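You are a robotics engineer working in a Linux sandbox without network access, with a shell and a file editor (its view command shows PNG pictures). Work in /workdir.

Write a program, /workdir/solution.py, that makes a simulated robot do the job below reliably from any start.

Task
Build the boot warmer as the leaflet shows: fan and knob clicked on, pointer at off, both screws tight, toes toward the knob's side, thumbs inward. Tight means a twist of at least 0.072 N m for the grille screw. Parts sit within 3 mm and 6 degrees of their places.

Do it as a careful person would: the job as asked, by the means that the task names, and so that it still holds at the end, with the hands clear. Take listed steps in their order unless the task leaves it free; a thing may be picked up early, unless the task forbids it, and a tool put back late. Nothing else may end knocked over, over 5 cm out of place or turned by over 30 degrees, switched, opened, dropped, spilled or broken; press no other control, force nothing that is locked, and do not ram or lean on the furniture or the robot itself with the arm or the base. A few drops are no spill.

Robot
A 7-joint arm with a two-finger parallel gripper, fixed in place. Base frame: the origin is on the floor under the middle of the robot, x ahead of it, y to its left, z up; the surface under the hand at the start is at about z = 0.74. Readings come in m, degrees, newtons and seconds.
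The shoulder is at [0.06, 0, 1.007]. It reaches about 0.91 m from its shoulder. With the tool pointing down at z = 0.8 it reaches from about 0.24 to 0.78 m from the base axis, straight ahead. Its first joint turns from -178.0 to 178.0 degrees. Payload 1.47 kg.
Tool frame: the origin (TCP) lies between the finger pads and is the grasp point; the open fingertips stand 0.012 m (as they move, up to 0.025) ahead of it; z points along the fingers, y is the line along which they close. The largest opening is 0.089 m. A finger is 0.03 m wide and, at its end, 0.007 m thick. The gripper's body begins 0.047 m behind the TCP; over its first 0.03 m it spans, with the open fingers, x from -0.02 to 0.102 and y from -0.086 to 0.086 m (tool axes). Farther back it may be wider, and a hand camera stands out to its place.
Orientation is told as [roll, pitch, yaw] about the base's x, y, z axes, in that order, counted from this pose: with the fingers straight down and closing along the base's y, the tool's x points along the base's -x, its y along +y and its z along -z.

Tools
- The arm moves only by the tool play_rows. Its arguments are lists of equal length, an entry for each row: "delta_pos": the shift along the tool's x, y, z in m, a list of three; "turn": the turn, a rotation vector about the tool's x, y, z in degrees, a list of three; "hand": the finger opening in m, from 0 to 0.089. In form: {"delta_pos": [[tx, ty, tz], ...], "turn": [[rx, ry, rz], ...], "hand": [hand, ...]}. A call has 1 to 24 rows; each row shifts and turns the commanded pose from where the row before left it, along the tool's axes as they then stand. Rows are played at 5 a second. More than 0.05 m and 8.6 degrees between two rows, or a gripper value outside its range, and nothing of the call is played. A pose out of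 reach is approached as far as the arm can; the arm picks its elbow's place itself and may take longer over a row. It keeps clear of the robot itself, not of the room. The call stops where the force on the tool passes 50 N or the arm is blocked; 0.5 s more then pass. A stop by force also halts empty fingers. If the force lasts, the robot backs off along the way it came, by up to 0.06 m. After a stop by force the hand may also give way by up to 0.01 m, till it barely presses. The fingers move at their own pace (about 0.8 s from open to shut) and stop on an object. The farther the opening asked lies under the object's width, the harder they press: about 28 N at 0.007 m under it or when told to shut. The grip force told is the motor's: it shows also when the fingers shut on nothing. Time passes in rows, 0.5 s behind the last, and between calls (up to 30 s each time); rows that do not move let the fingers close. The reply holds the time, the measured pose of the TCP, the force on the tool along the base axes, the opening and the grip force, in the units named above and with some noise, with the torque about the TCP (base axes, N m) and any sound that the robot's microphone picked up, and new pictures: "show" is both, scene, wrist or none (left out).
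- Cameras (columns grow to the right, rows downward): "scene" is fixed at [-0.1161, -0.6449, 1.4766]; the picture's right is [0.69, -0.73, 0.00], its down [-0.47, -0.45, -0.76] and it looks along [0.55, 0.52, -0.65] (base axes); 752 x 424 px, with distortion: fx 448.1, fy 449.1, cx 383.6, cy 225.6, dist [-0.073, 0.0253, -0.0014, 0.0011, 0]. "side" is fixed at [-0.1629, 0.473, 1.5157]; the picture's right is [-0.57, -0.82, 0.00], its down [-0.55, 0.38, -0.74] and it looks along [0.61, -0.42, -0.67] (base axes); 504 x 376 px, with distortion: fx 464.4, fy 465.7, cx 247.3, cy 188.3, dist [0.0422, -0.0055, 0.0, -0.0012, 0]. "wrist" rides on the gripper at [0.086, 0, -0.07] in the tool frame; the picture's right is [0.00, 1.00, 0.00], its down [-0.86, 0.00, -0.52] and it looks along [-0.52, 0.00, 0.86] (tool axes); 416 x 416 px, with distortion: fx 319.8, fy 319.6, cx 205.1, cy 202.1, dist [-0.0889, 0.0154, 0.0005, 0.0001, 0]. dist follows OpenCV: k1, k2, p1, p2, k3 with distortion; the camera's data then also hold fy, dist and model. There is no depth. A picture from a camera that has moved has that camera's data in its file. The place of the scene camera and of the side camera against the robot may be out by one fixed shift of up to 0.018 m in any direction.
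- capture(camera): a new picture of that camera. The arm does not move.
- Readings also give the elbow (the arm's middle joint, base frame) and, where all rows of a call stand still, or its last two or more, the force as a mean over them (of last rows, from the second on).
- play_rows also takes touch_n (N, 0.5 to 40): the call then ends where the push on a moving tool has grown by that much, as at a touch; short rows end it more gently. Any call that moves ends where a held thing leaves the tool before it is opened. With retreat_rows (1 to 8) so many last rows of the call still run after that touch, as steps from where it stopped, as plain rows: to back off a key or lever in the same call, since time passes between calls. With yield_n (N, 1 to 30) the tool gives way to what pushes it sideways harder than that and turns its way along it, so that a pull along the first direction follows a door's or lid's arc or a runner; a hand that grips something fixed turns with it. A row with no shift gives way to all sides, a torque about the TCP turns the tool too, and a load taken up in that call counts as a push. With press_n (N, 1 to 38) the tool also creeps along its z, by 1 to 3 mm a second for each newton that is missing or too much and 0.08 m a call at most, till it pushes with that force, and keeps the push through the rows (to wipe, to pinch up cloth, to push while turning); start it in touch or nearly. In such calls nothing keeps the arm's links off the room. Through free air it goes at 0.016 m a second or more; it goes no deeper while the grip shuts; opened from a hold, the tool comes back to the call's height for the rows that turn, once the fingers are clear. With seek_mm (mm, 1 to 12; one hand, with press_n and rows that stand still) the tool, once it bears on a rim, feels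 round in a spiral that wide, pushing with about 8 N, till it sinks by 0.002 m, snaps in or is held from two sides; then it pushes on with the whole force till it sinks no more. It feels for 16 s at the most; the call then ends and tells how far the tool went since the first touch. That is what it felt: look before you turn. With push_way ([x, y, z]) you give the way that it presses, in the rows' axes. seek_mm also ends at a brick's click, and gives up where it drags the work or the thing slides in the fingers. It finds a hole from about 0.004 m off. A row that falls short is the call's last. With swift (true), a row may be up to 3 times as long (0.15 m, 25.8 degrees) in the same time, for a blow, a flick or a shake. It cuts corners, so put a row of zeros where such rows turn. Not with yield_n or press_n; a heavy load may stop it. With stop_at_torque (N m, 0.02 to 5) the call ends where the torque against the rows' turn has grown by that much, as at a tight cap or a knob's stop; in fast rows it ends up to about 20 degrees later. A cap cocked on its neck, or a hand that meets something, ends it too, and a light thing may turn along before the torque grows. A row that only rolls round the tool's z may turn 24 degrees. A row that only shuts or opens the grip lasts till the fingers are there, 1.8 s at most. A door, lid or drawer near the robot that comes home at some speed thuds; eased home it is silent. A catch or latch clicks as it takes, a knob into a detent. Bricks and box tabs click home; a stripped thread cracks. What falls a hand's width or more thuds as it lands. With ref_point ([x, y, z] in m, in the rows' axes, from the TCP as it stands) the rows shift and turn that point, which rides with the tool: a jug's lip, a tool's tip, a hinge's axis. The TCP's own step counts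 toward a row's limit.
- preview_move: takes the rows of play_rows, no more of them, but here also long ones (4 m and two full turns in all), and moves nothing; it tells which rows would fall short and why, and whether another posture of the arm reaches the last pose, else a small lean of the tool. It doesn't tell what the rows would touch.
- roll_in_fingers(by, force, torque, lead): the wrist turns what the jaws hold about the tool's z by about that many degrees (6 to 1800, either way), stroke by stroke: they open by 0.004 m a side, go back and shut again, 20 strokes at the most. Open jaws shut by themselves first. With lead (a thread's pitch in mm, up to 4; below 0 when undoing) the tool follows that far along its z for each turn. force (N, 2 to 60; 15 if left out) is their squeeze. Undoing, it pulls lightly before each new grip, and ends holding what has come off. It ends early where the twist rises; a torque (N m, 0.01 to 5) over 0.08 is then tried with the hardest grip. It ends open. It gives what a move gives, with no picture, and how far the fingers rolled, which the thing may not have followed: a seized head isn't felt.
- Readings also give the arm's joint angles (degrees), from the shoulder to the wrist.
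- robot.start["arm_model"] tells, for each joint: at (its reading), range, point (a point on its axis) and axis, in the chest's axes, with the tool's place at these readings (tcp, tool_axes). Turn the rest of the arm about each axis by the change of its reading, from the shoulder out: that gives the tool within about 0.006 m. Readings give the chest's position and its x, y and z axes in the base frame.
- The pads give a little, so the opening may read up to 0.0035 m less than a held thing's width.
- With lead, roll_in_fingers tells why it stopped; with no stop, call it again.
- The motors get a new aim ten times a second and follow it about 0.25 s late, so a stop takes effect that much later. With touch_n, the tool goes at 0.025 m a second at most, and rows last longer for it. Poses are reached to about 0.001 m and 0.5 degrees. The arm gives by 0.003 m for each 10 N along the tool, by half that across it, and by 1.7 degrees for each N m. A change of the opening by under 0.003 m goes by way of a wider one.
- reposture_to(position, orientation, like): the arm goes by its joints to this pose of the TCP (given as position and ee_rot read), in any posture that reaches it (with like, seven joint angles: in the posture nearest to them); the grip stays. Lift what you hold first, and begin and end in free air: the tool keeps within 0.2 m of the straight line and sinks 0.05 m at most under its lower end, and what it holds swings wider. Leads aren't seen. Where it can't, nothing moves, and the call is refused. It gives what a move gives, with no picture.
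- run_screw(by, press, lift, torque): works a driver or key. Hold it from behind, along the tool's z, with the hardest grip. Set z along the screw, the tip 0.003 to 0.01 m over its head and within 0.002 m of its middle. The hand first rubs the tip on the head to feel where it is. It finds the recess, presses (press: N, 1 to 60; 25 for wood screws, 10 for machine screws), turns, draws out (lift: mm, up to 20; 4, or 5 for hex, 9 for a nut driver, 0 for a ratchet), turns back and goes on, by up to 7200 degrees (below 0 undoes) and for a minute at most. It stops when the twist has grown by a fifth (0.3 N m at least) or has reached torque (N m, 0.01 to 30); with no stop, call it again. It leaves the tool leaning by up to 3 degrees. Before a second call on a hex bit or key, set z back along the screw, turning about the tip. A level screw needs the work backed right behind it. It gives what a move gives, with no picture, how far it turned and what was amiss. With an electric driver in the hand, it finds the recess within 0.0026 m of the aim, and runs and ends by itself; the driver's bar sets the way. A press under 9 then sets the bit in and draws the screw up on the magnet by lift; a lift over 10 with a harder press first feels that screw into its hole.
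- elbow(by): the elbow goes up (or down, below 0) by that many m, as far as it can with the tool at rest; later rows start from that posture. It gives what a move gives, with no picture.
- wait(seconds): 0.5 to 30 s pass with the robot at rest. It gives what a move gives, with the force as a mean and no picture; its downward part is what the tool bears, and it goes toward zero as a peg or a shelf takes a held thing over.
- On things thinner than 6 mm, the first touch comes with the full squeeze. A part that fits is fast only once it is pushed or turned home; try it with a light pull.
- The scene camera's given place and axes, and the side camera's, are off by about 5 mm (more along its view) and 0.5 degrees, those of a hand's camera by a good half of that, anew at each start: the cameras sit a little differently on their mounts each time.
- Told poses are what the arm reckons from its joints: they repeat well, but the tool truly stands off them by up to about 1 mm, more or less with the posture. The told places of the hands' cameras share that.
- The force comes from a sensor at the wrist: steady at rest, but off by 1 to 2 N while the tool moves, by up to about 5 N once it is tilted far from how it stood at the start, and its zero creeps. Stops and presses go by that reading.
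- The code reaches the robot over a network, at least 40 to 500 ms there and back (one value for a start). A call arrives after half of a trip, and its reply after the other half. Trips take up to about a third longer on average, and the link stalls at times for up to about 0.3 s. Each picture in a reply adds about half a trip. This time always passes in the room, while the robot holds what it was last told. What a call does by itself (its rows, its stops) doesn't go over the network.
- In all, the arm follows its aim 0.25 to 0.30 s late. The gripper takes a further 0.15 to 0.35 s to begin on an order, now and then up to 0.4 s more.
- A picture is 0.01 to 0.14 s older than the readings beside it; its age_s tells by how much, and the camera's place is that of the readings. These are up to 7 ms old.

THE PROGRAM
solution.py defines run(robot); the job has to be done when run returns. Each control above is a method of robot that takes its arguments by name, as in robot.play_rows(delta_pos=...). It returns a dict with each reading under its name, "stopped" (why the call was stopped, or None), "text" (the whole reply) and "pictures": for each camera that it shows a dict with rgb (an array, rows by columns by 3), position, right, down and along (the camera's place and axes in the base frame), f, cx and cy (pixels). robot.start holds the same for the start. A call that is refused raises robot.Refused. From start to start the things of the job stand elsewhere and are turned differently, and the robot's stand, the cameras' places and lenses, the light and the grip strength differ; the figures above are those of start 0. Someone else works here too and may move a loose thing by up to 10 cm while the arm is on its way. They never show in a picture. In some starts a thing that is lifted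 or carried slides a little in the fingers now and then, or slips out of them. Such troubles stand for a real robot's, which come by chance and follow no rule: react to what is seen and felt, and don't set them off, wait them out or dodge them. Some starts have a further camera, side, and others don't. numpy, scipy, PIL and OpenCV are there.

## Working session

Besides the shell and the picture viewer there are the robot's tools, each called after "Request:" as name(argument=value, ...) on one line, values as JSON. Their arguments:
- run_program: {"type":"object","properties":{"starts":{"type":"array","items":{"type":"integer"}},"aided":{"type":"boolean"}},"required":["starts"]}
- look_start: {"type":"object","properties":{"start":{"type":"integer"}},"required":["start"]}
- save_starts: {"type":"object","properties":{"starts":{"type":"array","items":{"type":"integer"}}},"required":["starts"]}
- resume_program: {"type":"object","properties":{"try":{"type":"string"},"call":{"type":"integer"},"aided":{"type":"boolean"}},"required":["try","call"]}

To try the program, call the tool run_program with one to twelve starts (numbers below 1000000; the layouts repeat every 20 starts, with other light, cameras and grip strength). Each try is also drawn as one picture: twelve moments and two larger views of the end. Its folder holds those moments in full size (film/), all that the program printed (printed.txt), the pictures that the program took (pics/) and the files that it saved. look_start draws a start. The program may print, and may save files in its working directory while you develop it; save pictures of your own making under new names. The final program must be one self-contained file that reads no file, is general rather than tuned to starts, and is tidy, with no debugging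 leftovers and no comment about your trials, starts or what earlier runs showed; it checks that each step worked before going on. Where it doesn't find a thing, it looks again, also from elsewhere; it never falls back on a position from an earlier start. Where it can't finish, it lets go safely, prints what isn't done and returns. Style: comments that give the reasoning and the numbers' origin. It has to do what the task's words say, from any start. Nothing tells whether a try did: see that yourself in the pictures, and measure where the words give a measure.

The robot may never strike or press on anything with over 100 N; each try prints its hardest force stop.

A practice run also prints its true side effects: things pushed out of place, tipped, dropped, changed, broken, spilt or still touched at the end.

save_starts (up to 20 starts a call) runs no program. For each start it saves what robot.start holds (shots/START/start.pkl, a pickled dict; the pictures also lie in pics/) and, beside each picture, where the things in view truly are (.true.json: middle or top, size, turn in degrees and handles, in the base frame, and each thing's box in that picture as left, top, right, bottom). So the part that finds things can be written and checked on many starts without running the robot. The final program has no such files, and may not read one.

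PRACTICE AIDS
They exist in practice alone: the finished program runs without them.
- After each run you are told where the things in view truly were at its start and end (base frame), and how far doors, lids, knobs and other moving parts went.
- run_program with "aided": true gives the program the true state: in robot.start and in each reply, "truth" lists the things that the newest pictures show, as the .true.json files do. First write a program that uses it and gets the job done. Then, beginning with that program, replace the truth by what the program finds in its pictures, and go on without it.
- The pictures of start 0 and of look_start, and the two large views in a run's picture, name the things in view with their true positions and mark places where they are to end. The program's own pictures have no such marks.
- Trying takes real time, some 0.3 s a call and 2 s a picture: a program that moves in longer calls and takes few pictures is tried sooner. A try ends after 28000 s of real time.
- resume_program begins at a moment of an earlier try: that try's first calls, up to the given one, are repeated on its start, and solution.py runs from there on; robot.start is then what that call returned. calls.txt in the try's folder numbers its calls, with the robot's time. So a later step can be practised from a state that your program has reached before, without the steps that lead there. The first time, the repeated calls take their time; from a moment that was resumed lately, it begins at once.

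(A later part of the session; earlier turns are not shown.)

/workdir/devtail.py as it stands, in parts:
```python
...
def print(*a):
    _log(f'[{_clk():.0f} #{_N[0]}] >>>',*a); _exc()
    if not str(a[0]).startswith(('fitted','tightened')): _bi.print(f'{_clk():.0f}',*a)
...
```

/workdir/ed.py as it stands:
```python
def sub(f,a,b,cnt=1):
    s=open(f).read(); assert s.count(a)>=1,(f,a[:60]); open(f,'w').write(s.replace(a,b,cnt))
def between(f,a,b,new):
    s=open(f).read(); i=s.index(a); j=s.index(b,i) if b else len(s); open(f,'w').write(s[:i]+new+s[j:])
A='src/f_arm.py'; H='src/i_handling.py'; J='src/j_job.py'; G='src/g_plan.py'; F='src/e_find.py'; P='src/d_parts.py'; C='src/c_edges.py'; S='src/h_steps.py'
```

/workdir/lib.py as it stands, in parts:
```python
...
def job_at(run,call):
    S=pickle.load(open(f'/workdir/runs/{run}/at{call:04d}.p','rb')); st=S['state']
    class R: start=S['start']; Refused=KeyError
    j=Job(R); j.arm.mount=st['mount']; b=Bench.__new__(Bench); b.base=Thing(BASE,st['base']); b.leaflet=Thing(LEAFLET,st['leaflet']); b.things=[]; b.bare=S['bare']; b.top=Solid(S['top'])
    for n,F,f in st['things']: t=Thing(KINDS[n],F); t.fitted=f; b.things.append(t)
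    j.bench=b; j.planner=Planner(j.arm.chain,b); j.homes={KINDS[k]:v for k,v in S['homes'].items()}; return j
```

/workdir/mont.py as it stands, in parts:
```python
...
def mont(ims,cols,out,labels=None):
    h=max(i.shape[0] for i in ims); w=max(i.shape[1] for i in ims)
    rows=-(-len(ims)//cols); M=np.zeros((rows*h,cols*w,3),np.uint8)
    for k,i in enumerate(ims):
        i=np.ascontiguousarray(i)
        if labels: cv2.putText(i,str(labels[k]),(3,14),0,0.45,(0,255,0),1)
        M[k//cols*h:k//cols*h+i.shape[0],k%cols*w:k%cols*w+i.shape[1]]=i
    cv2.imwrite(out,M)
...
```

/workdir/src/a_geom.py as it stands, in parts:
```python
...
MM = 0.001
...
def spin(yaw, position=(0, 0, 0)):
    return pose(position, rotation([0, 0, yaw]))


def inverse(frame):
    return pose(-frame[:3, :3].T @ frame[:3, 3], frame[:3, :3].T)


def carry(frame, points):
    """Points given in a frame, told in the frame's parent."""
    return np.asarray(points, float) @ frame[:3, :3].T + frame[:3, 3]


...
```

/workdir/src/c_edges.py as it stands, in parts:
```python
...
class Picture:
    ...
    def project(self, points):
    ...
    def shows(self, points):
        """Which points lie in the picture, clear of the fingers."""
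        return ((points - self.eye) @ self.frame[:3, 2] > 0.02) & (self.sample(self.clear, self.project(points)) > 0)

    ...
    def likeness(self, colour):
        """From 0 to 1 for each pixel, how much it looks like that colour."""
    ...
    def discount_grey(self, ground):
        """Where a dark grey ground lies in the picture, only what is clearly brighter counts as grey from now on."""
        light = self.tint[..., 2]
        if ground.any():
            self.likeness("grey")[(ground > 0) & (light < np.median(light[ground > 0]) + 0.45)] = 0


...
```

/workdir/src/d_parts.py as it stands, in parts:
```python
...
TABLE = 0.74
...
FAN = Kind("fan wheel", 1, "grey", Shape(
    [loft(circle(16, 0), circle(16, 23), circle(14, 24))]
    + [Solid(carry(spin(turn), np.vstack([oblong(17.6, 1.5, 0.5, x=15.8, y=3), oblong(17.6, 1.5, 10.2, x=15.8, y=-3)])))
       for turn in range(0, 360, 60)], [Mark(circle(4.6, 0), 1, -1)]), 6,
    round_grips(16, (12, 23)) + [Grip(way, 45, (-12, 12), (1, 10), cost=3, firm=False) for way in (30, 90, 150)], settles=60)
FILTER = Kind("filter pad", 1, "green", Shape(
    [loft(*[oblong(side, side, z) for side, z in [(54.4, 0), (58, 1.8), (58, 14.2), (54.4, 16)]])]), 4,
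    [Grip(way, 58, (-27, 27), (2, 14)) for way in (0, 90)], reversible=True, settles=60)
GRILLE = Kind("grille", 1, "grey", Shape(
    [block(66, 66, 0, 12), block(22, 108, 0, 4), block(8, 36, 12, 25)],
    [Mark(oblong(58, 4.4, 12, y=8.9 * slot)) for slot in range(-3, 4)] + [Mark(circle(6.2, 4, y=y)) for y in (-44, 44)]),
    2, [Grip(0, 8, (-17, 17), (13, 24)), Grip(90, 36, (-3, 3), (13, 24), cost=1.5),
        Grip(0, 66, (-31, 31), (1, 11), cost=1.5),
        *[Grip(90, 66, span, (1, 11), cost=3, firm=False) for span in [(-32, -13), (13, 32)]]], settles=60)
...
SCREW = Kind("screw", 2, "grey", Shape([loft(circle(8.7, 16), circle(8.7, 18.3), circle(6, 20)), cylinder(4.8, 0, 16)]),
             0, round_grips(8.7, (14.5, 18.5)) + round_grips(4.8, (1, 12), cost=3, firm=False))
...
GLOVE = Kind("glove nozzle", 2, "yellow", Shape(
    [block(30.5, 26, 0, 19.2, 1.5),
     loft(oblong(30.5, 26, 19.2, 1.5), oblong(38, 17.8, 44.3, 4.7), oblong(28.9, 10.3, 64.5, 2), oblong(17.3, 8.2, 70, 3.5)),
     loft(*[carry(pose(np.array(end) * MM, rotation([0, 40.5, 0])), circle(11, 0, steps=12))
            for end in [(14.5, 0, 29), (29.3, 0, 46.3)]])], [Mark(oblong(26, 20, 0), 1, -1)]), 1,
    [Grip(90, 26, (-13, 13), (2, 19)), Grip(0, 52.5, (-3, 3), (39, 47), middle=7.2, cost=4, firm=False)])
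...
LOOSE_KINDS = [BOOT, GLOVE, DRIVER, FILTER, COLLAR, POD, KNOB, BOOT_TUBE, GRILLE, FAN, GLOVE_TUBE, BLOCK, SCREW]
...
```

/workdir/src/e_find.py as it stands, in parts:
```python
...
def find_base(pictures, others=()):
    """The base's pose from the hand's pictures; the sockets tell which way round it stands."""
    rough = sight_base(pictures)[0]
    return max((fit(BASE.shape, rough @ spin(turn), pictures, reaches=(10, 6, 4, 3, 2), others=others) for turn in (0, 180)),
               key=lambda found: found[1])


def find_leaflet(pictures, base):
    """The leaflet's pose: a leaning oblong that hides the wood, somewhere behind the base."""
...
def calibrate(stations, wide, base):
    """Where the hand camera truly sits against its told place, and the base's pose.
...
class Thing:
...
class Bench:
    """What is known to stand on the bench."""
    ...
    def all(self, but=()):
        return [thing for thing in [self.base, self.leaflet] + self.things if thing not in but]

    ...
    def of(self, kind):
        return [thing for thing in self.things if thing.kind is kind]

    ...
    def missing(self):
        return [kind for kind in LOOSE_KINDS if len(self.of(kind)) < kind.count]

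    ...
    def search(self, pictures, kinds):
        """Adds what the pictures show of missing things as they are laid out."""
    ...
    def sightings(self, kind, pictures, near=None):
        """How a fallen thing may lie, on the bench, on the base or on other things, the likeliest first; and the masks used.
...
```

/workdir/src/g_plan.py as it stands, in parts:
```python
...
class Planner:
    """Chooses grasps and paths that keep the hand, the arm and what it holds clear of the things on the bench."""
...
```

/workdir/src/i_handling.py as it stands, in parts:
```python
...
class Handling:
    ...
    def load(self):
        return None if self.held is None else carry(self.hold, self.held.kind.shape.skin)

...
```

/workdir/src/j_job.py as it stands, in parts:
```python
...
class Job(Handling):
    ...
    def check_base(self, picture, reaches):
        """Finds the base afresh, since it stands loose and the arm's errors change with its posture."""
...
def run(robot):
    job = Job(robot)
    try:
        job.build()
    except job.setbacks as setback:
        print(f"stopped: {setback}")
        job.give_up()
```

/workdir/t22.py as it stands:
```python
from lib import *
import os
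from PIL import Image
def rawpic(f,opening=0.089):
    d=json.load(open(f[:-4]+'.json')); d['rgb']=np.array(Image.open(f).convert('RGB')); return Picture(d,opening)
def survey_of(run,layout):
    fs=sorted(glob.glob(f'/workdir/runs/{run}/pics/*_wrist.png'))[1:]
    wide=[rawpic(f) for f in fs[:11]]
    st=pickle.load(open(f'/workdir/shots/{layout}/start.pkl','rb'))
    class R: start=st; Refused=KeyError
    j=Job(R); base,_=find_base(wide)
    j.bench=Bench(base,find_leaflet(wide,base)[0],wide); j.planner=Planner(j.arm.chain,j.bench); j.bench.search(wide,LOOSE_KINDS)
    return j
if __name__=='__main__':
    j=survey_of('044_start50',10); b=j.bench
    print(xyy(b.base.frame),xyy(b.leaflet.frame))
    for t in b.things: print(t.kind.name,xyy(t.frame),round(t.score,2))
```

View /workdir/v/a.png

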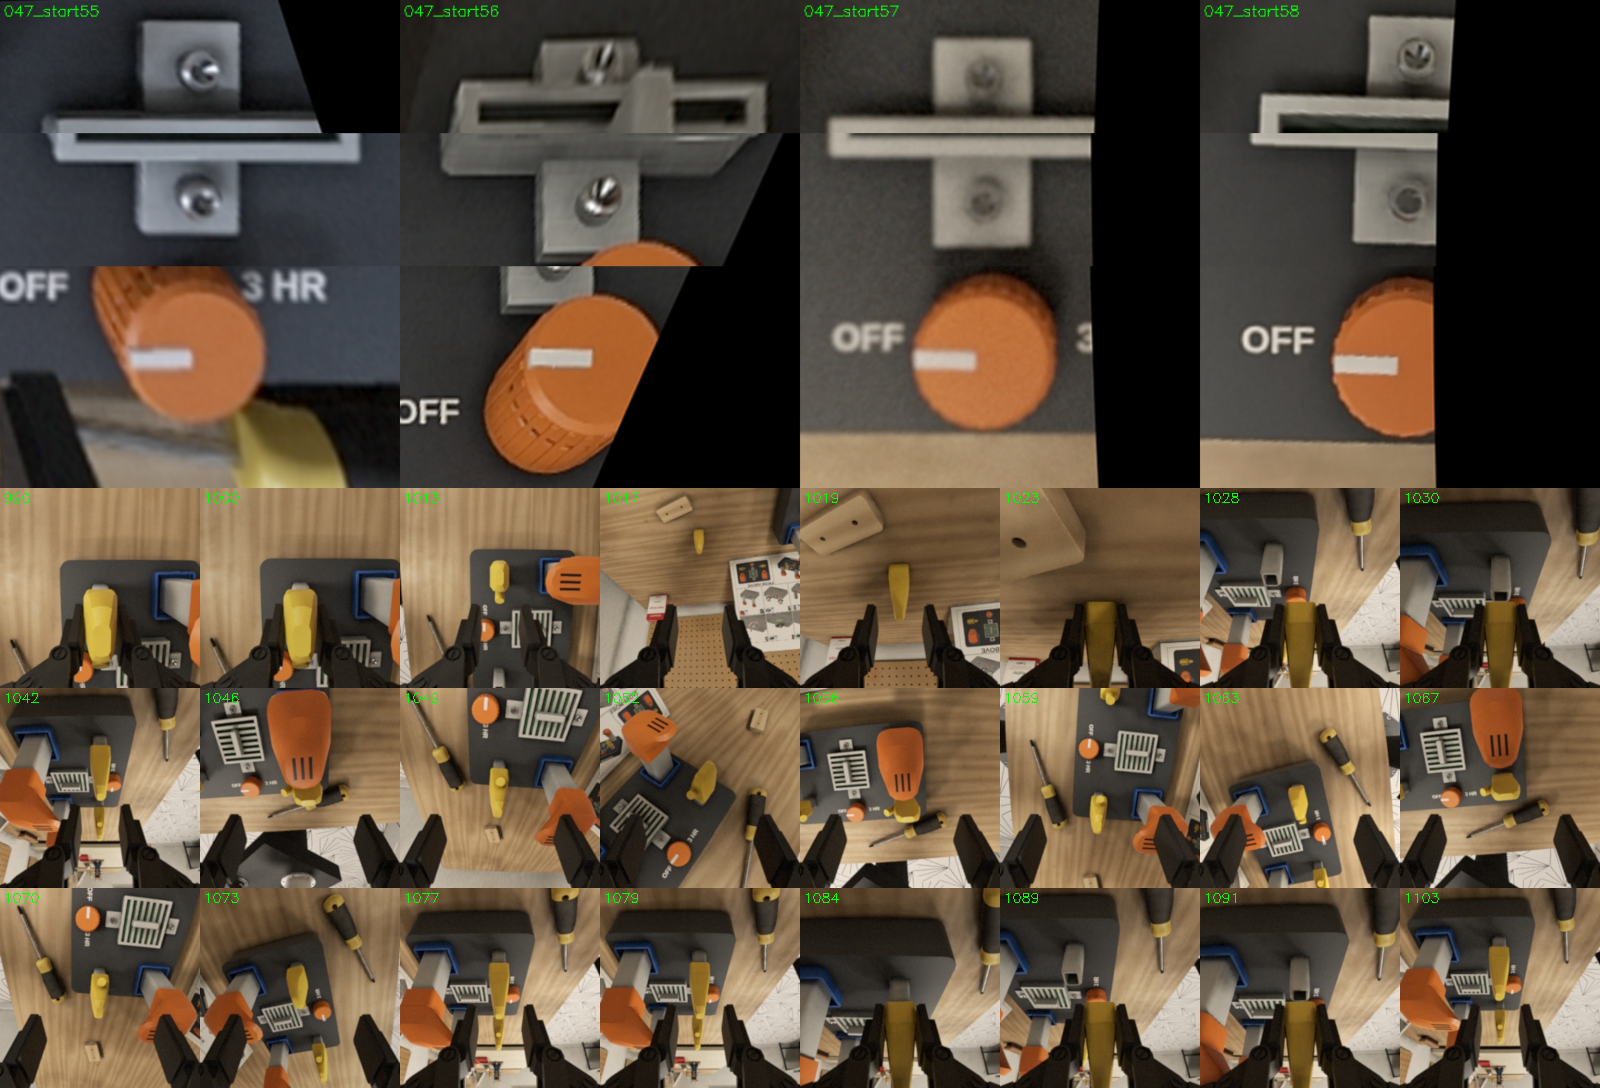

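Request:
run_program(starts=[59,60,61,71])

```text
start 59: the program ran to its end; ended at 1338 s after 929 calls; force stops 0; side effects: none; picture: runs/048_start59/film.png
truly, at the start (base frame, m): filter pad middle [0.602, 0.078, 0.748], turned 8.0 degrees; fan grille middle [0.832, -0.11, 0.752], turned 138.0 degrees; scent pod middle [0.364, 0.55, 0.758], turned 163.0 degrees; boot tube middle [0.323, 0.49, 0.795], turned -39.0 degrees; drip collar middle [0.039, 0.513, 0.746], turned 28.0 degrees; boot nozzle middle [0.143, 0.631, 0.77], turned 99.0 degrees; glove tube middle [0.082, 0.424, 0.772], turned 53.0 degrees; glove nozzle middle [0.632, 0.377, 0.775], turned 60.0 degrees; scent pod middle [0.31, 0.285, 0.758], turned 12.0 degrees; boot tube middle [0.311, 0.621, 0.795], turned 25.0 degrees; drip collar middle [0.2, 0.409, 0.746], turned -158.0 degrees; boot nozzle middle [0.408, 0.61, 0.77], turned -126.0 degrees; glove tube middle [0.386, 0.419, 0.772], turned 14.0 degrees; glove nozzle middle [0.745, 0.178, 0.775], turned -95.0 degrees; fan wheel middle [0.552, -0.042, 0.752], turned -175.0 degrees; grille screw middle [0.497, 0.081, 0.75], turned 106.0 degrees
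truly, at the end (base frame, m): filter pad middle [0.514, 0.303, 0.795], turned -45.0 degrees; fan grille middle [0.513, 0.304, 0.807], turned -45.0 degrees; scent pod middle [0.605, 0.263, 0.782], turned 135.0 degrees; boot tube middle [0.475, 0.394, 0.831], turned -45.0 degrees; drip collar middle [0.475, 0.394, 0.801], turned -45.0 degrees; boot nozzle middle [0.464, 0.383, 0.897], turned -46.0 degrees; glove tube middle [0.411, 0.33, 0.805], turned -45.0 degrees; glove nozzle middle [0.535, 0.203, 0.857], turned 135.0 degrees; scent pod middle [0.475, 0.394, 0.782], turned -45.0 degrees; boot tube middle [0.605, 0.263, 0.831], turned -45.0 degrees; drip collar middle [0.604, 0.262, 0.801], turned 135.0 degrees; boot nozzle middle [0.593, 0.252, 0.897], turned -45.0 degrees; glove tube middle [0.54, 0.199, 0.805], turned 135.0 degrees; glove nozzle middle [0.415, 0.325, 0.857], turned -45.0 degrees; fan wheel middle [0.514, 0.303, 0.772], turned 135.0 degrees; grille screw middle [0.483, 0.272, 0.793], turned -138.0 degrees
fitted: fan wheel
fitted: filter pad
fitted: grille
fitted: screw
fitted: screw
tightened: screw
tightened: screw
fitted: knob
fitted: scent pod
fitted: scent pod
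fitted: boot tube
fitted: boot tube
fitted: drip collar
fitted: drip collar
fitted: boot nozzle
fitted: boot nozzle
fitted: glove tube
fitted: glove tube
fitted: glove nozzle
setback: the glove nozzle needs another grasp
setback: the glove nozzle needs another grasp
setback: the glove nozzle needs another grasp
fitted: glove nozzle

start 60: the program ran to its end; ended at 1395 s after 896 calls; force stops 0; side effects: none; picture: runs/048_start60/film.png
truly, at the start (base frame, m): filter pad middle [0.338, -0.38, 0.748], turned 76.0 degrees; fan grille middle [0.382, -0.262, 0.752], turned -107.0 degrees; scent pod middle [0.359, 0.294, 0.758], turned 134.0 degrees; boot tube middle [0.306, 0.187, 0.795], turned 103.0 degrees; drip collar middle [0.575, 0.331, 0.746], turned -77.0 degrees; boot nozzle middle [0.563, 0.184, 0.77], turned -45.0 degrees; glove tube middle [0.353, 0.351, 0.772], turned 153.0 degrees; glove nozzle middle [0.511, -0.255, 0.775], turned 150.0 degrees; scent pod middle [0.397, 0.423, 0.758], turned 121.0 degrees; boot tube middle [0.382, 0.086, 0.795], turned -9.0 degrees; drip collar middle [0.419, 0.2, 0.746], turned 31.0 degrees; boot nozzle middle [0.678, 0.398, 0.77], turned -114.0 degrees; glove tube middle [0.6, 0.26, 0.772], turned -13.0 degrees; glove nozzle middle [0.723, -0.33, 0.775], turned -73.0 degrees; fan wheel middle [0.435, -0.505, 0.752], turned 93.0 degrees; timer knob middle [0.344, -0.515, 0.75], turned 10.0 degrees
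truly, at the end (base frame, m): filter pad middle [0.529, -0.051, 0.795], turned -90.0 degrees; fan grille middle [0.529, -0.051, 0.807], turned -90.0 degrees; scent pod middle [0.565, 0.041, 0.782], turned 89.0 degrees; boot tube middle [0.564, -0.143, 0.831], turned 90.0 degrees; drip collar middle [0.565, 0.041, 0.801], turned 89.0 degrees; boot nozzle middle [0.548, 0.042, 0.897], turned -91.0 degrees; glove tube middle [0.474, 0.042, 0.805], turned -91.0 degrees; glove nozzle middle [0.473, 0.036, 0.857], turned -91.0 degrees; scent pod middle [0.565, -0.142, 0.782], turned 90.0 degrees; boot tube middle [0.565, 0.042, 0.831], turned 89.0 degrees; drip collar middle [0.564, -0.143, 0.801], turned -90.0 degrees; boot nozzle middle [0.548, -0.143, 0.897], turned -90.0 degrees; glove tube middle [0.473, -0.143, 0.805], turned -90.0 degrees; glove nozzle middle [0.474, -0.137, 0.857], turned 90.0 degrees; fan wheel middle [0.529, -0.051, 0.772], turned 61.0 degrees; grille screw middle [0.485, -0.05, 0.793], turned -58.0 degrees
fitted: fan wheel
setback: the fingers met something on their way to the filter pad
fitted: filter pad
fitted: grille
fitted: screw
fitted: screw
tightened: screw
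tightened: screw
fitted: knob
fitted: scent pod
fitted: scent pod
fitted: boot tube
fitted: boot tube
fitted: drip collar
fitted: drip collar
fitted: boot nozzle
fitted: boot nozzle
fitted: glove tube
fitted: glove tube
fitted: glove nozzle
fitted: glove nozzle

start 61: the program ran to its end; ended at 1941 s after 1063 calls; force stops 0; side effects: none; picture: runs/048_start61/film.png
truly, at the start (base frame, m): filter pad middle [0.456, -0.486, 0.748], turned 171.0 degrees; fan grille middle [0.545, -0.373, 0.752], turned -160.0 degrees; scent pod middle [0.568, 0.234, 0.758], turned -99.0 degrees; boot tube middle [0.406, 0.411, 0.795], turned -77.0 degrees; drip collar middle [0.383, 0.318, 0.746], turned -9.0 degrees; boot nozzle middle [0.782, 0.162, 0.77], turned -40.0 degrees; glove tube middle [0.679, 0.347, 0.772], turned 98.0 degrees; glove nozzle middle [0.384, -0.238, 0.775], turned 72.0 degrees; scent pod middle [0.377, 0.229, 0.758], turned 172.0 degrees; boot tube middle [0.534, 0.129, 0.795], turned -161.0 degrees; drip collar middle [0.351, 0.164, 0.746], turned 12.0 degrees; boot nozzle middle [0.642, 0.143, 0.77], turned 87.0 degrees; glove tube middle [0.585, 0.317, 0.772], turned -46.0 degrees; glove nozzle middle [0.645, -0.379, 0.775], turned 133.0 degrees; fan wheel middle [0.366, -0.418, 0.752], turned -11.0 degrees; grille screw middle [0.312, -0.25, 0.75], turned -178.0 degrees
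truly, at the end (base frame, m): filter pad middle [0.528, -0.051, 0.795], turned 90.0 degrees; fan grille middle [0.528, -0.051, 0.807], turned -90.0 degrees; boot tube middle [0.565, 0.042, 0.831], turned -90.0 degrees; drip collar middle [0.565, 0.042, 0.801], turned 88.0 degrees; boot nozzle middle [0.548, -0.142, 0.897], turned -90.0 degrees; glove tube middle [0.473, 0.042, 0.805], turned 90.0 degrees; glove nozzle middle [0.474, 0.036, 0.857], turned -90.0 degrees; scent pod middle [0.564, 0.042, 0.782], turned 89.0 degrees; boot tube middle [0.564, -0.143, 0.831], turned 90.0 degrees; drip collar middle [0.564, -0.142, 0.801], turned -90.0 degrees; boot nozzle middle [0.549, 0.041, 0.897], turned -90.0 degrees; glove tube middle [0.473, -0.142, 0.805], turned -90.0 degrees; glove nozzle middle [0.472, -0.135, 0.857], turned 90.0 degrees; fan wheel middle [0.528, -0.05, 0.772], turned -68.0 degrees; grille screw middle [0.484, -0.05, 0.793], turned 162.0 degrees; grille screw middle [0.572, -0.05, 0.793], turned -101.0 degrees
fitted: fan wheel
fitted: filter pad
fitted: grille
fitted: screw
fitted: screw
tightened: screw
setback: the screwdriver had slid too far in the fingers
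tightened: screw
fitted: knob
fitted: scent pod
fitted: scent pod
fitted: boot tube
fitted: boot tube
fitted: drip collar
fitted: drip collar
fitted: boot nozzle
fitted: boot nozzle
fitted: glove tube
fitted: glove tube
fitted: glove nozzle
fitted: glove nozzle

start 71: the program ran to its end; ended at 2595 s after 1812 calls; force stops 0; side effects: none; picture: runs/048_start71/film.png
truly, at the start (base frame, m): filter pad middle [0.682, 0.083, 0.748], turned 43.0 degrees; fan grille middle [0.9, 0.094, 0.752], turned -147.0 degrees; scent pod middle [0.335, 0.141, 0.758], turned 32.0 degrees; boot tube middle [0.324, 0.466, 0.795], turned -136.0 degrees; drip collar middle [0.414, 0.428, 0.746], turned -160.0 degrees; boot nozzle middle [0.414, 0.547, 0.77], turned 148.0 degrees; glove tube middle [0.086, 0.543, 0.772], turned 110.0 degrees; glove nozzle middle [0.799, 0.021, 0.775], turned -104.0 degrees; scent pod middle [0.253, 0.25, 0.758], turned -171.0 degrees; boot tube middle [0.29, 0.413, 0.795], turned 31.0 degrees; drip collar middle [0.245, 0.524, 0.746], turned -151.0 degrees; boot nozzle middle [0.167, 0.417, 0.77], turned -28.0 degrees; glove tube middle [0.254, 0.365, 0.772], turned 56.0 degrees; glove nozzle middle [0.777, 0.192, 0.775], turned -131.0 degrees; fan wheel middle [0.593, 0.052, 0.752], turned 131.0 degrees; grille screw middle [0.747, 0.111, 0.75], turned -119.0 degrees
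truly, at the end (base frame, m): filter pad middle [0.551, 0.269, 0.795], turned -45.0 degrees; fan grille middle [0.552, 0.269, 0.807], turned 135.0 degrees; scent pod middle [0.335, 0.141, 0.758], turned 32.0 degrees; boot tube middle [0.324, 0.466, 0.795], turned -136.0 degrees; drip collar middle [0.414, 0.428, 0.746], turned -160.0 degrees; boot nozzle middle [0.414, 0.547, 0.77], turned 148.0 degrees; glove tube middle [0.086, 0.543, 0.772], turned 110.0 degrees; glove nozzle middle [0.63, -0.08, 0.775], turned -115.0 degrees; scent pod middle [0.253, 0.25, 0.758], turned -171.0 degrees; boot tube middle [0.29, 0.413, 0.795], turned 31.0 degrees; drip collar middle [0.245, 0.524, 0.746], turned -151.0 degrees; boot nozzle middle [0.167, 0.417, 0.77], turned -28.0 degrees; glove tube middle [0.254, 0.365, 0.772], turned 56.0 degrees; glove nozzle middle [0.777, 0.192, 0.775], turned -131.0 degrees; fan wheel middle [0.551, 0.268, 0.772], turned 75.0 degrees; grille screw middle [0.746, 0.112, 0.75], turned -135.0 degrees
fitted: fan wheel
fitted: filter pad
setback: no free way was found
setback: no free way was found
fitted: grille
setback: the screw slipped out of the fingers
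setback: the screw did not go in
setback: the screw did not go in
setback: the screw did not go in
setback: the screw did not go in
setback: the screw did not go in
setback: the screw did not go in
setback: the screw did not go in
setback: the screw did not go in
setback: the screw did not go in
stopped: too many setbacks
not done: fit a screw, fit a screw, fit a knob, fit a scent pod, fit a scent pod, fit a boot tube, fit a boot tube, fit a drip collar, fit a drip collar, fit a boot nozzle, fit a boot nozzle, fit a glove tube, fit a glove tube, fit a glove nozzle, fit a glove nozzle, tighten a screw, tighten a screw
```

```bash
cd /workdir; python3 - <<'EOF'
from t22 import *
fs=sorted(glob.glob('runs/048_start71/pics/*_wrist.png'),key=lambda f:int(os.path.basename(f).split('_')[0]))
print(len(fs)); B=pickle.load(open('layouts.p','rb'))[11]['base']
sel=fs[42:74]
mont([cv2.resize(gam(rawpic(f).rgb,0.8)[...,::-1].copy(),(208,208),interpolation=cv2.INTER_AREA) for f in sel],8,'v/a.png',[os.path.basename(f).split('_')[0] for f in sel])
EOF
```

```text
276
```

View /workdir/v/a.png

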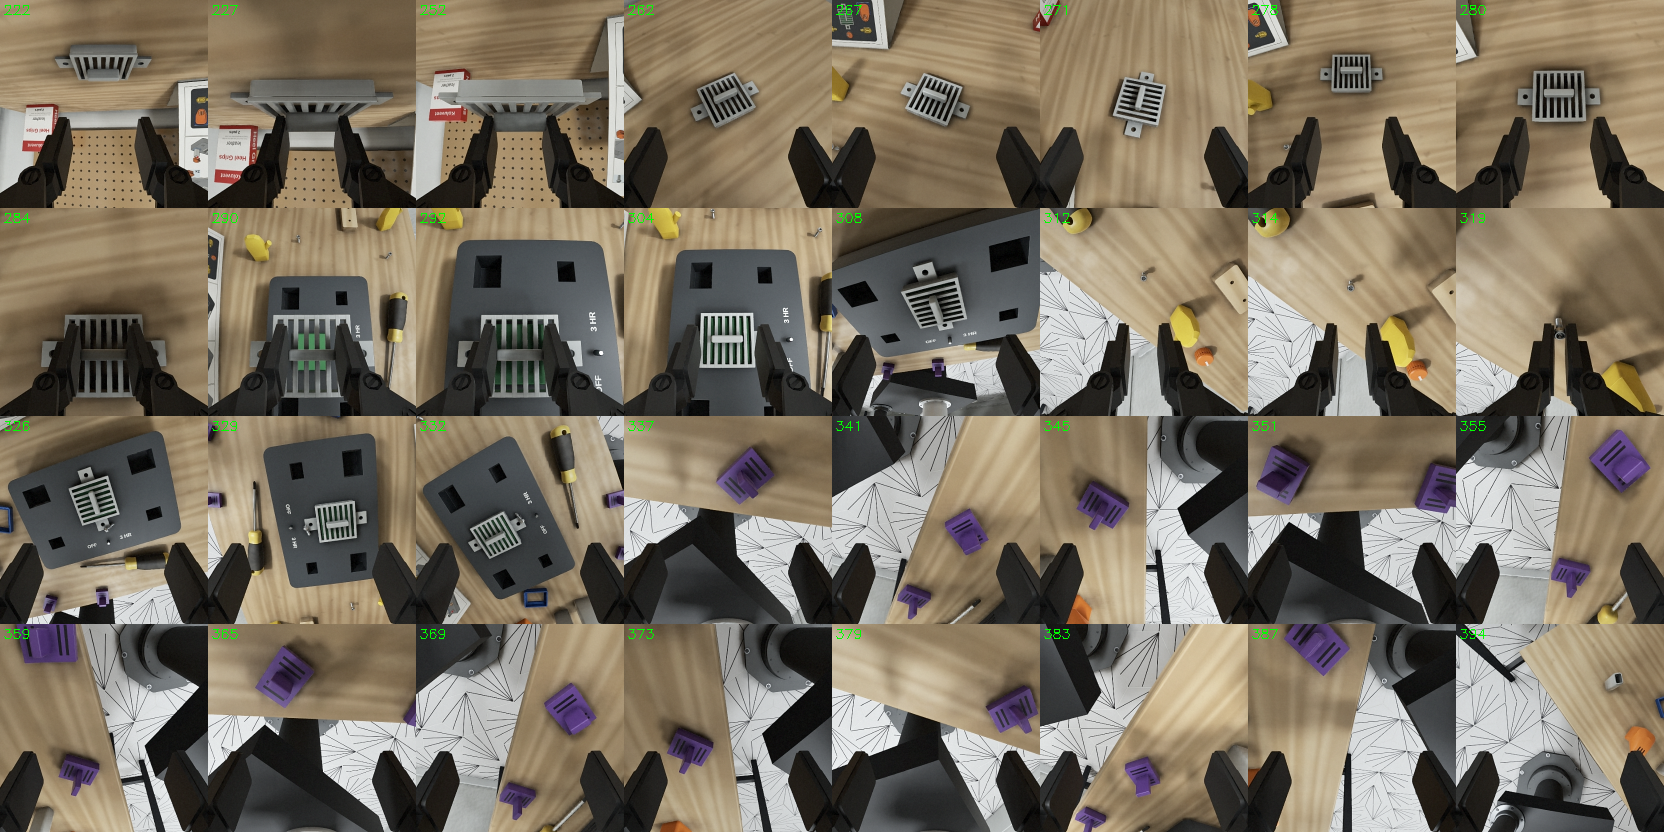

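```bash
cd /workdir && python3 - <<'EOF'
from t22 import *
fs=sorted(glob.glob('runs/048_start71/pics/*_wrist.png'),key=lambda f:int(os.path.basename(f).split('_')[0]))
B=spin(-45,[0.5404,0.258,0.795]); ims=[];N=[]
for f in fs[58:]:
    p=rawpic(f); c=carry(B,np.array([0,-36,5])*MM)
    if p.shows(c[None]).all() and np.linalg.norm(p.eye-c)<0.36:
        u=p.project(c); h=0.03*320/np.linalg.norm(p.eye-c); k=100/h
        ims.append(cv2.warpAffine(gam(p.rgb,0.8)[...,::-1].copy(),np.array([[k,0,100-k*u[0]],[0,k,100-k*u[1]]]),(200,200),flags=cv2.INTER_CUBIC)); N.append(os.path.basename(f).split('_')[0])
print(len(ims)); I=list(range(8))+list(range(8,len(ims),(len(ims)-8)//8))[:8]
mont([ims[i] for i in I],8,'v/a.png',[N[i] for i in I])
EOF
sed -n '/def sightings/,/^def turned/p' src/e_find.py
```

```text
131
    def sightings(self, kind, pictures, near=None):
        """How a fallen thing may lie, on the bench, on the base or on other things, the likeliest first; and the masks used.

        near is the thing as far as it is known; without it the whole of each picture is searched.
        """
        def is_unlike(other):
            # The driver's shaft and the fringe round blue look grey, and nearly everything has specks like a screw.
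            if kind is SCREW or kind.colour == "grey" and other.kind in (DRIVER, COLLAR):
                return other.kind in (BASE, BLOCK)
            return other.kind.colour != kind.colour and other.kind is not LEAFLET

        but, rough = [near] * bool(near), self.holes(kind)
        decoys = [(FITTINGS, self.base.frame), (LEAFLET_FOOT, self.leaflet.frame)] * (kind is SCREW)
        masks = [self.unexplained(picture, but + list(filter(is_unlike, self.all())), decoys) for picture in pictures]
        for picture, mask in zip(pictures, masks):
            deck = picture.covered(carry(self.base.frame, BASE.shape.corners))
            picture.discount_grey(deck)
            if near:
                mask = mask & picture.covered(near.middle + (kind.shape.radius + 0.015) * CUBE)
            for level, part in [(TABLE, mask), (TABLE + DECK, mask & deck)]:
                guessed = guesses(picture, part, kind, kind.stands + kind.falls, level)
                for _, frame in sorted(guessed, key=lambda guess: -guess[0])[:100]:
                    ray = picture.eye - carry(frame, kind.shape.middle)
                    for lifted in [shifted(frame, ray * height * MM / ray[2]) for height in (0, 8, 16)]:
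                        if (level > TABLE) == self.over_base(carry(lifted, kind.shape.middle)):
                            rough.append((colour_match(kind, lifted, *showing(kind, lifted, pictures, masks)), lifted))
        found = [self.judge(kind, frame, pictures, masks, but, (8, 5, 3, 2)) for frame in distinct(kind, rough, 60)]
        found = [thing for thing in found if not self.clashes(thing, but, 9 * MM)
                 and (not near or np.linalg.norm(thing.middle - near.middle) < 2 * kind.shape.radius + 0.02)]
        return sorted(found, key=lambda thing: -thing.score), masks

    def examine(self, thing, pictures):
        """Finds from close pictures how a thing lies. The likelier a pose, the more often it is shaken and fitted again."""
        kind, but, dice = thing.kind, [thing], np.random.default_rng(0)
        found, masks = self.sightings(kind, pictures, thing)
        found.append(self.judge(kind, thing.frame, pictures, masks, but, (8, 5, 3, 2)))
        for count, shakes, spread in [(30, 1, 0), (6, 8, 1), (2, 8, 0.5)]:
            for frame in distinct(kind, [(other.score, other.frame) for other in found], count):
                for shake in spread * dice.normal(size=(shakes, 6)) * np.repeat([2.5 * MM, 0.15], 3):
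                    start = nudged(frame @ pose(kind.shape.middle), shake) @ pose(-kind.shape.middle)
                    found.append(self.judge(kind, start, pictures, masks, but, (8, 5, 3, 2, 2), FREE))
            found = [other for other in found if not self.clashes(other, but)]
        for frame in distinct(kind, [(other.score, other.frame) for other in found], 4):
            found += [self.judge(kind, flat, pictures, masks, but) for flat in laid_flat(kind, frame, 12, 3.5 * MM)]
        # It is taken to rest flat unless it fits clearly better when it leans; a screw's few edges fit in many ways.
        bonus = 0.35 if kind is SCREW else 0.13
        best = max(found, key=lambda other: other.score * (1 + bonus * bool(laid_flat(kind, other.frame, 0.1, 0.1 * MM))),
                   default=Thing(kind, thing.frame, 0.0))
        thing.frame, thing.score = best.frame, best.score
        if kind.turns == 0:  # a round thing is rolled so that one of its grips is level
            thing.frame = thing.frame @ spin(heading(thing.frame[2, :2]) * thing.fallen)


def laid_flat(kind, frame, turn, shift):
    """The poses near a pose in which a thing rests on bench or base, with its middle over the face it lies on."""
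    shape, flats = kind.shape, []
    for down in shape.hull.planes[shape.hull.planes[:, :3] @ frame[2, :3] < -np.cos(np.radians(turn)), :3]:
        axes = Rotation.align_vectors([-UP], [frame[:3, :3] @ down])[0].as_matrix() @ frame[:3, :3]
        corners, middle = (shape.corners - shape.middle) @ axes.T / MM, carry(frame, shape.middle)
        feet = cv2.convexHull(np.float32(corners[corners[:, 2] < corners[:, 2].min() + 0.5, :2]))
        for level in TABLE + np.array([0, DECK] + [IN_BLOCK] * bool(kind is SCREW and down[2] < -0.99)):
            height = level - corners[:, 2].min() * MM
            if abs(height - middle[2]) < shift and cv2.pointPolygonTest(feet, (0, 0), True) > -1:
                flats.append(pose([*middle[:2], height] - axes @ shape.middle, axes))
    return flats[:3]


def showing(kind, frame, pictures, masks):
    """The four nearest of the pictures that show a thing, and their masks."""
    used = [index for index, picture in enumerate(pictures) if picture.shows(carry(frame, kind.shape.skin[::3])).mean() > 0.5]
    used = sorted(used, key=lambda index: np.linalg.norm(pictures[index].eye - frame[:3, 3]))[:4]
    return [pictures[index] for index in used], [masks[index] for index in used]


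def distinct(kind, scored, count):
    """The best so many of some (score, pose), without those that are much like a better one."""
    kept = []
    for _, frame in sorted(scored, key=lambda entry: -entry[0]):
        if len(kept) < count and not any(alike(kind, frame, other) for other in kept):
            kept.append(frame)
    return kept


def turned(thing, by):
```

View /workdir/v/a.png

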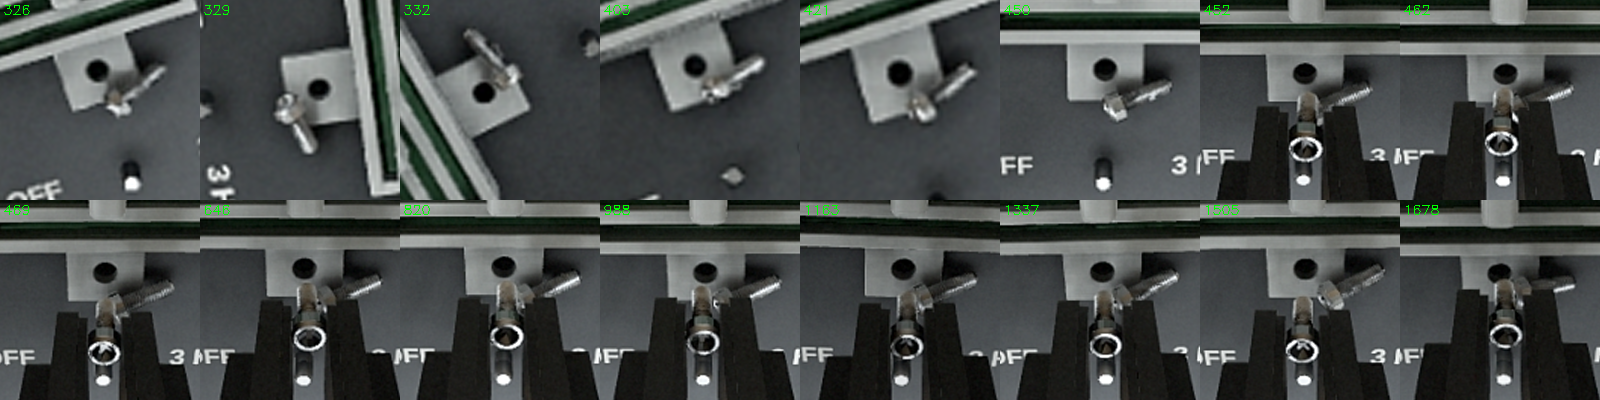

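```bash
cd /workdir && cat > t30.py <<'EOF'
from t22 import *
def files(run): return sorted(glob.glob(f'/workdir/runs/{run}/pics/*_wrist.png'),key=lambda f:int(os.path.basename(f).split('_')[0]))
def num(f): return int(os.path.basename(f).split('_')[0])
def rebuild(run):
    fs=files(run)[1:]; P=[rawpic(f) for f in fs[:17]]; wide,high,low=P[:11],P[11:14],P[14:17]
    st=pickle.load(open(f'/workdir/shots/{int(run.split("start")[1])%20}/start.pkl','rb'))
    class R: start=st; Refused=KeyError
    j=Job(R); base,_=find_base(high); j.arm.mount,base=calibrate([high,low],wide,base)
    for p in wide: p.frame=p.told@j.arm.mount
    j.bench=Bench(base,find_leaflet(wide,base)[0],wide+high); j.planner=Planner(j.arm.chain,j.bench); j.bench.search(wide+high,LOOSE_KINDS); return j
def load71():
    if not os.path.exists('/tmp/s71.p'):
        j=rebuild('048_start71'); b=j.bench
        pickle.dump(dict(state=dict(mount=j.arm.mount,base=b.base.frame,leaflet=b.leaflet.frame,things=[(t.kind.name,t.frame,False) for t in b.things]),bare=b.bare,top=b.top.corners,homes={},start={k:v for k,v in j.robot.start.items() if k!='pictures'}),open('runs/048_start71/at0000.p','wb')); open('/tmp/s71.p','w')
    j=job_at('048_start71',0); b=j.bench
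    b.things=[t for t in b.things if t.kind not in (FAN,FILTER,GRILLE) and not (t.kind is SCREW and t.frame[0,3]<0.73)]
    g=min(b.of(GLOVE),key=lambda t:t.frame[1,3]); g.frame=spin(-115,[0.632,-0.075,TABLE])
    for s in j.seats[:3]: t=Thing(s.kind,b.base.frame@s.frame); t.fitted=True; s.thing=t; b.things.append(t)
    def pics(*ns):
        out=[rawpic(f'runs/048_start71/pics/{n:03d}_wrist.png') for n in ns]
        for p in out: p.frame=p.told@j.arm.mount
        return out
    return j,pics
if __name__=='__main__':
    j,pics=load71(); b=j.bench; print([k.name for k in b.missing()])
    P=pics(326,329,332); j.check_base(P[0],(6,4,3,2)); t0=time.time(); found,masks=b.sightings(SCREW,P); print(time.time()-t0)
    for t in found[:14]: print(np.round(carry(inverse(b.base.frame),t.middle)*1e3),round(t.lean),round(t.score,2),end='; ')
    mont([np.hstack([gam(p.rgb,.8)[...,::-1]*(0.4+0.6*m[...,None]),np.dstack([p.likeness('grey')*255]*3)]).astype(np.uint8) for p,m in list(zip(P,masks))[:2]],2,'v/a.png',[0,1])
EOF
python3 t30.py; sed -n '/def likeness/,/def shows/p' src/c_edges.py | head -60
```

```text
['screw']
5.084700345993042
[-257. -245.  -46.] 128 0.64; [-246. -245.  -47.] 49 0.61; [-175. -244.  -46.] 128 0.59; [-173. -249.  -51.] 83 0.59; [-259. -249.  -51.] 83 0.58; [-169. -245.  -47.] 49 0.58; [-154. -245.  -46.] 128 0.57; [-173. -249.  -51.] 83 0.57; [-255. -247.  -48.] 107 0.57; [-170. -246.  -48.] 107 0.55; [-138. -246.  -48.] 107 0.48; [-134. -248.  -47.] 49 0.47; [-194. -229.  -31.] 49 0.39; [-151. -247.  -47.] 49 0.39;     def likeness(self, colour):
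        """From 0 to 1 for each pixel, how much it looks like that colour."""
        if colour not in self.cache:
            hue, light = self.tint[..., :2], self.tint[..., 2]
            if colour in ("wood", "pale"):
                value = ramp(np.linalg.norm(hue - np.float32([0.02, 0.04]), axis=2), 0.28, 0.18)
                if colour == "pale":
                    around = cv2.medianBlur(np.uint8(np.clip(128 + 80 * np.where(value > 0.5, light, 0), 0, 255)), 121)
                    value = value * ramp(light - (around.astype(np.float32) - 128) / 80, 0.08, 0.25)
            else:
                aim = np.float32(TINTS["grey" if colour == "dark" else colour])
                along = hue @ aim / (aim @ aim)
                aside = np.linalg.norm(hue - along[..., None] * aim, axis=2)
                if colour in ("grey", "dark"):
                    value = ramp(along, 0.35, 0.7) * ramp(along, 2.0, 1.6) * ramp(aside, 0.22, 0.12)
                    value = value * (ramp(light, -1.1, -0.7) if colour == "grey" else ramp(light, -0.2, -0.5))
                else:
                    start = 0.45 if colour == "blue" else 0.25  # grey lies a third of the way from wood to blue
                    off_hue = aside / np.maximum(along, 0.3) / np.linalg.norm(aim)
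                    value = ramp(along, start, start + 0.25) * ramp(off_hue, 0.45, 0.25)
            self.cache[colour] = value.astype(np.float32)
        return self.cache[colour]

    def discount_grey(self, ground):
        """Where a dark grey ground lies in the picture, only what is clearly brighter counts as grey from now on."""
        light = self.tint[..., 2]
        if ground.any():
            self.likeness("grey")[(ground > 0) & (light < np.median(light[ground > 0]) + 0.45)] = 0


class Mark:
    """A closed line on a level face. sign is 1 if it is darker inside, -1 if lighter, 0 if either."""

    def __init__(self, outline, sign=0, facing=1):
        self.ends = np.stack([outline, np.roll(outline, -1, 0)], 1)
        self.sign, self.facing = sign, facing
        self.middle, self.radius = outline.mean(0), np.linalg.norm(outline - outline.mean(0), axis=1).max()

    def edges(self, eye, spacing):
        points, ways, _ = along_edges(self.ends, spacing)
        return points, ways * self.facing, np.full(len(points), self.sign)


class Shape:
    """A thing as convex solids, with marks drawn on them."""

    def __init__(self, solids, marks=()):
        self.solids, self.marks = list(solids), list(marks)
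        self.corners = np.vstack([solid.corners for solid in self.solids])
        self.middle = (self.corners.min(0) + self.corners.max(0)) / 2
        self.radius = np.linalg.norm(self.corners - self.middle, axis=1).max()

    def hull(self):
        return Solid(self.corners)

    def skin(self):
        return np.vstack([solid.surface(np.clip(self.radius / 10, 2 * MM, 5 * MM)) for solid in self.solids])
```

View /workdir/v/a.png

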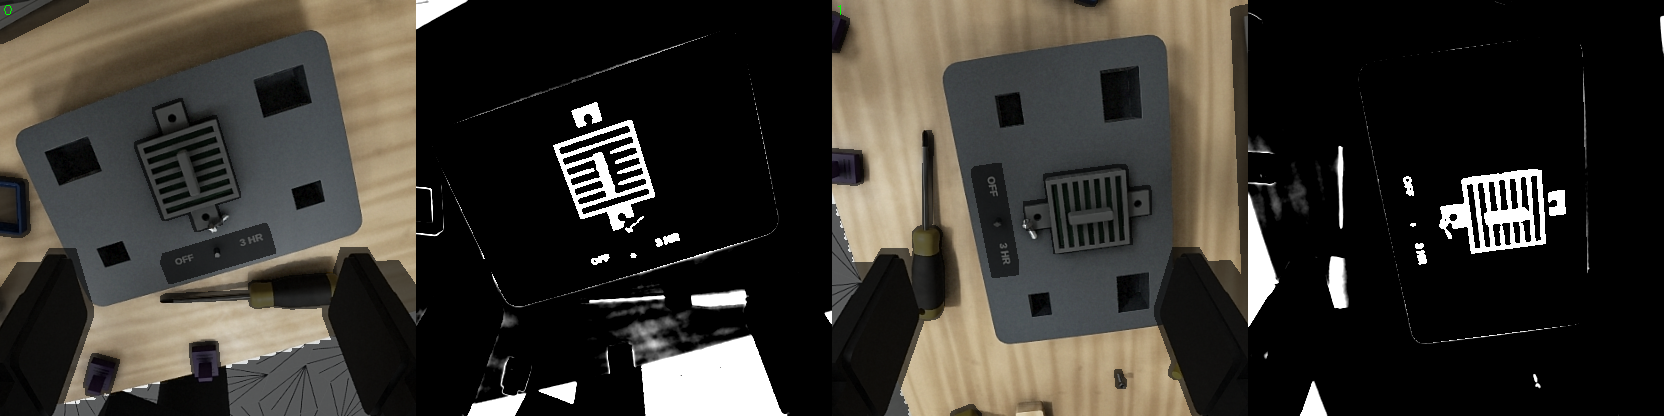

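```bash
cd /workdir && sed -n '/def in_view/,/def clashes/p' src/e_find.py | sed -n '14,75p'; cat > e8.py <<'EOF'
from ed import *
sub(F,'''            picture.discount_grey(deck)
''','''            picture.discount_grey(deck)
            if kind is SCREW:  # the bench's edge is known to some mm, so slivers of the grey floor show within it
                _, patches = cv2.connectedComponents(np.uint8(picture.likeness("grey") > 0.5))
                mask[np.isin(patches, patches[(picture.cache["bench"] == 0) & (patches > 0)])] = 0
''')
EOF
python3 e8.py; python3 t30.py
```

```text
        """Brings the loose things that a close picture shows up to date, and forgets those that have gone.

        Gives the forgotten ones. The target must be borne out, or it is forgotten too.
        """
        gone = []
        # A fallen screw is left as it was found from three sides; in one picture its reflections and its shadow mislead.
        for thing in [thing for thing in self.things if not thing.fitted and not (thing.kind is SCREW and thing.fallen)]:
            if thing is not target and np.linalg.norm(thing.middle - picture.eye) > 0.36:
                continue
            share, mask = self.in_view(thing, picture)
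            if share < 0.75 and thing is not target:
                continue
            # One edge is easily taken for the next, and some parts look nearly the same from behind.
            starts = [shifted(thing.frame, 4 * MM * spin(way)[:3, 0]) for way in range(0, 360, 90)]
            starts += [turned(thing, 180)] * (thing.kind in (GLOVE, KNOB) and not thing.fallen)
            again = self.judge(thing.kind, thing.frame, [picture], [mask], [thing], reaches=(8, 5, 3, 2))
            for start in starts if thing is target or again.score < 0.4 else ():
                again = max(again, self.judge(thing.kind, start, [picture], [mask], [thing], reaches=(8, 5, 3, 2)),
                            key=lambda found: found.score)
            if again.score > 0.4:
                thing.frame, thing.score = again.frame, again.score
            elif thing is target or again.score < 0.15:
                gone.append(thing)
        self.things = [thing for thing in self.things if thing not in gone]
        return gone

    def move_base(self, frame):
        for thing in self.things:
            if thing.fitted:
                thing.frame = frame @ inverse(self.base.frame) @ thing.frame
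        self.base.frame = frame

    def over_base(self, point):
        return BASE.shape.distance(carry(inverse(self.base.frame), point) * [1, 1, 0] - MM * UP) < 0

    def strays(self):
        """The loose things that have come to lie on the base."""
        return [thing for thing in self.things if not thing.fitted and self.over_base(thing.middle)]

    def missing(self):
        return [kind for kind in LOOSE_KINDS if len(self.of(kind)) < kind.count]

    def clashes(self, thing, but=(), depth=4 * MM):
['screw']
4.362998723983765
[  8. -37.   8.] 49 0.46; [ 10. -38.   4.] 83 0.45; [  5. -37.  18.] 151 0.44; [ 11. -37.  12.] 83 0.43; [  5. -37.  18.] 22 0.42; [  5. -33.  18.] 0 0.42; [  7. -38.  10.] 22 0.41; [  6. -36.  10.] 0 0.38; [ -0. -37.  10.] 22 0.37; [  9. -37.  17.] 128 0.37; [ 10. -36.   9.] 128 0.36; [  7. -36.  17.] 128 0.36; [  9. -36.   9.] 128 0.36; [  9. -36.  15.] 107 0.36; 
```

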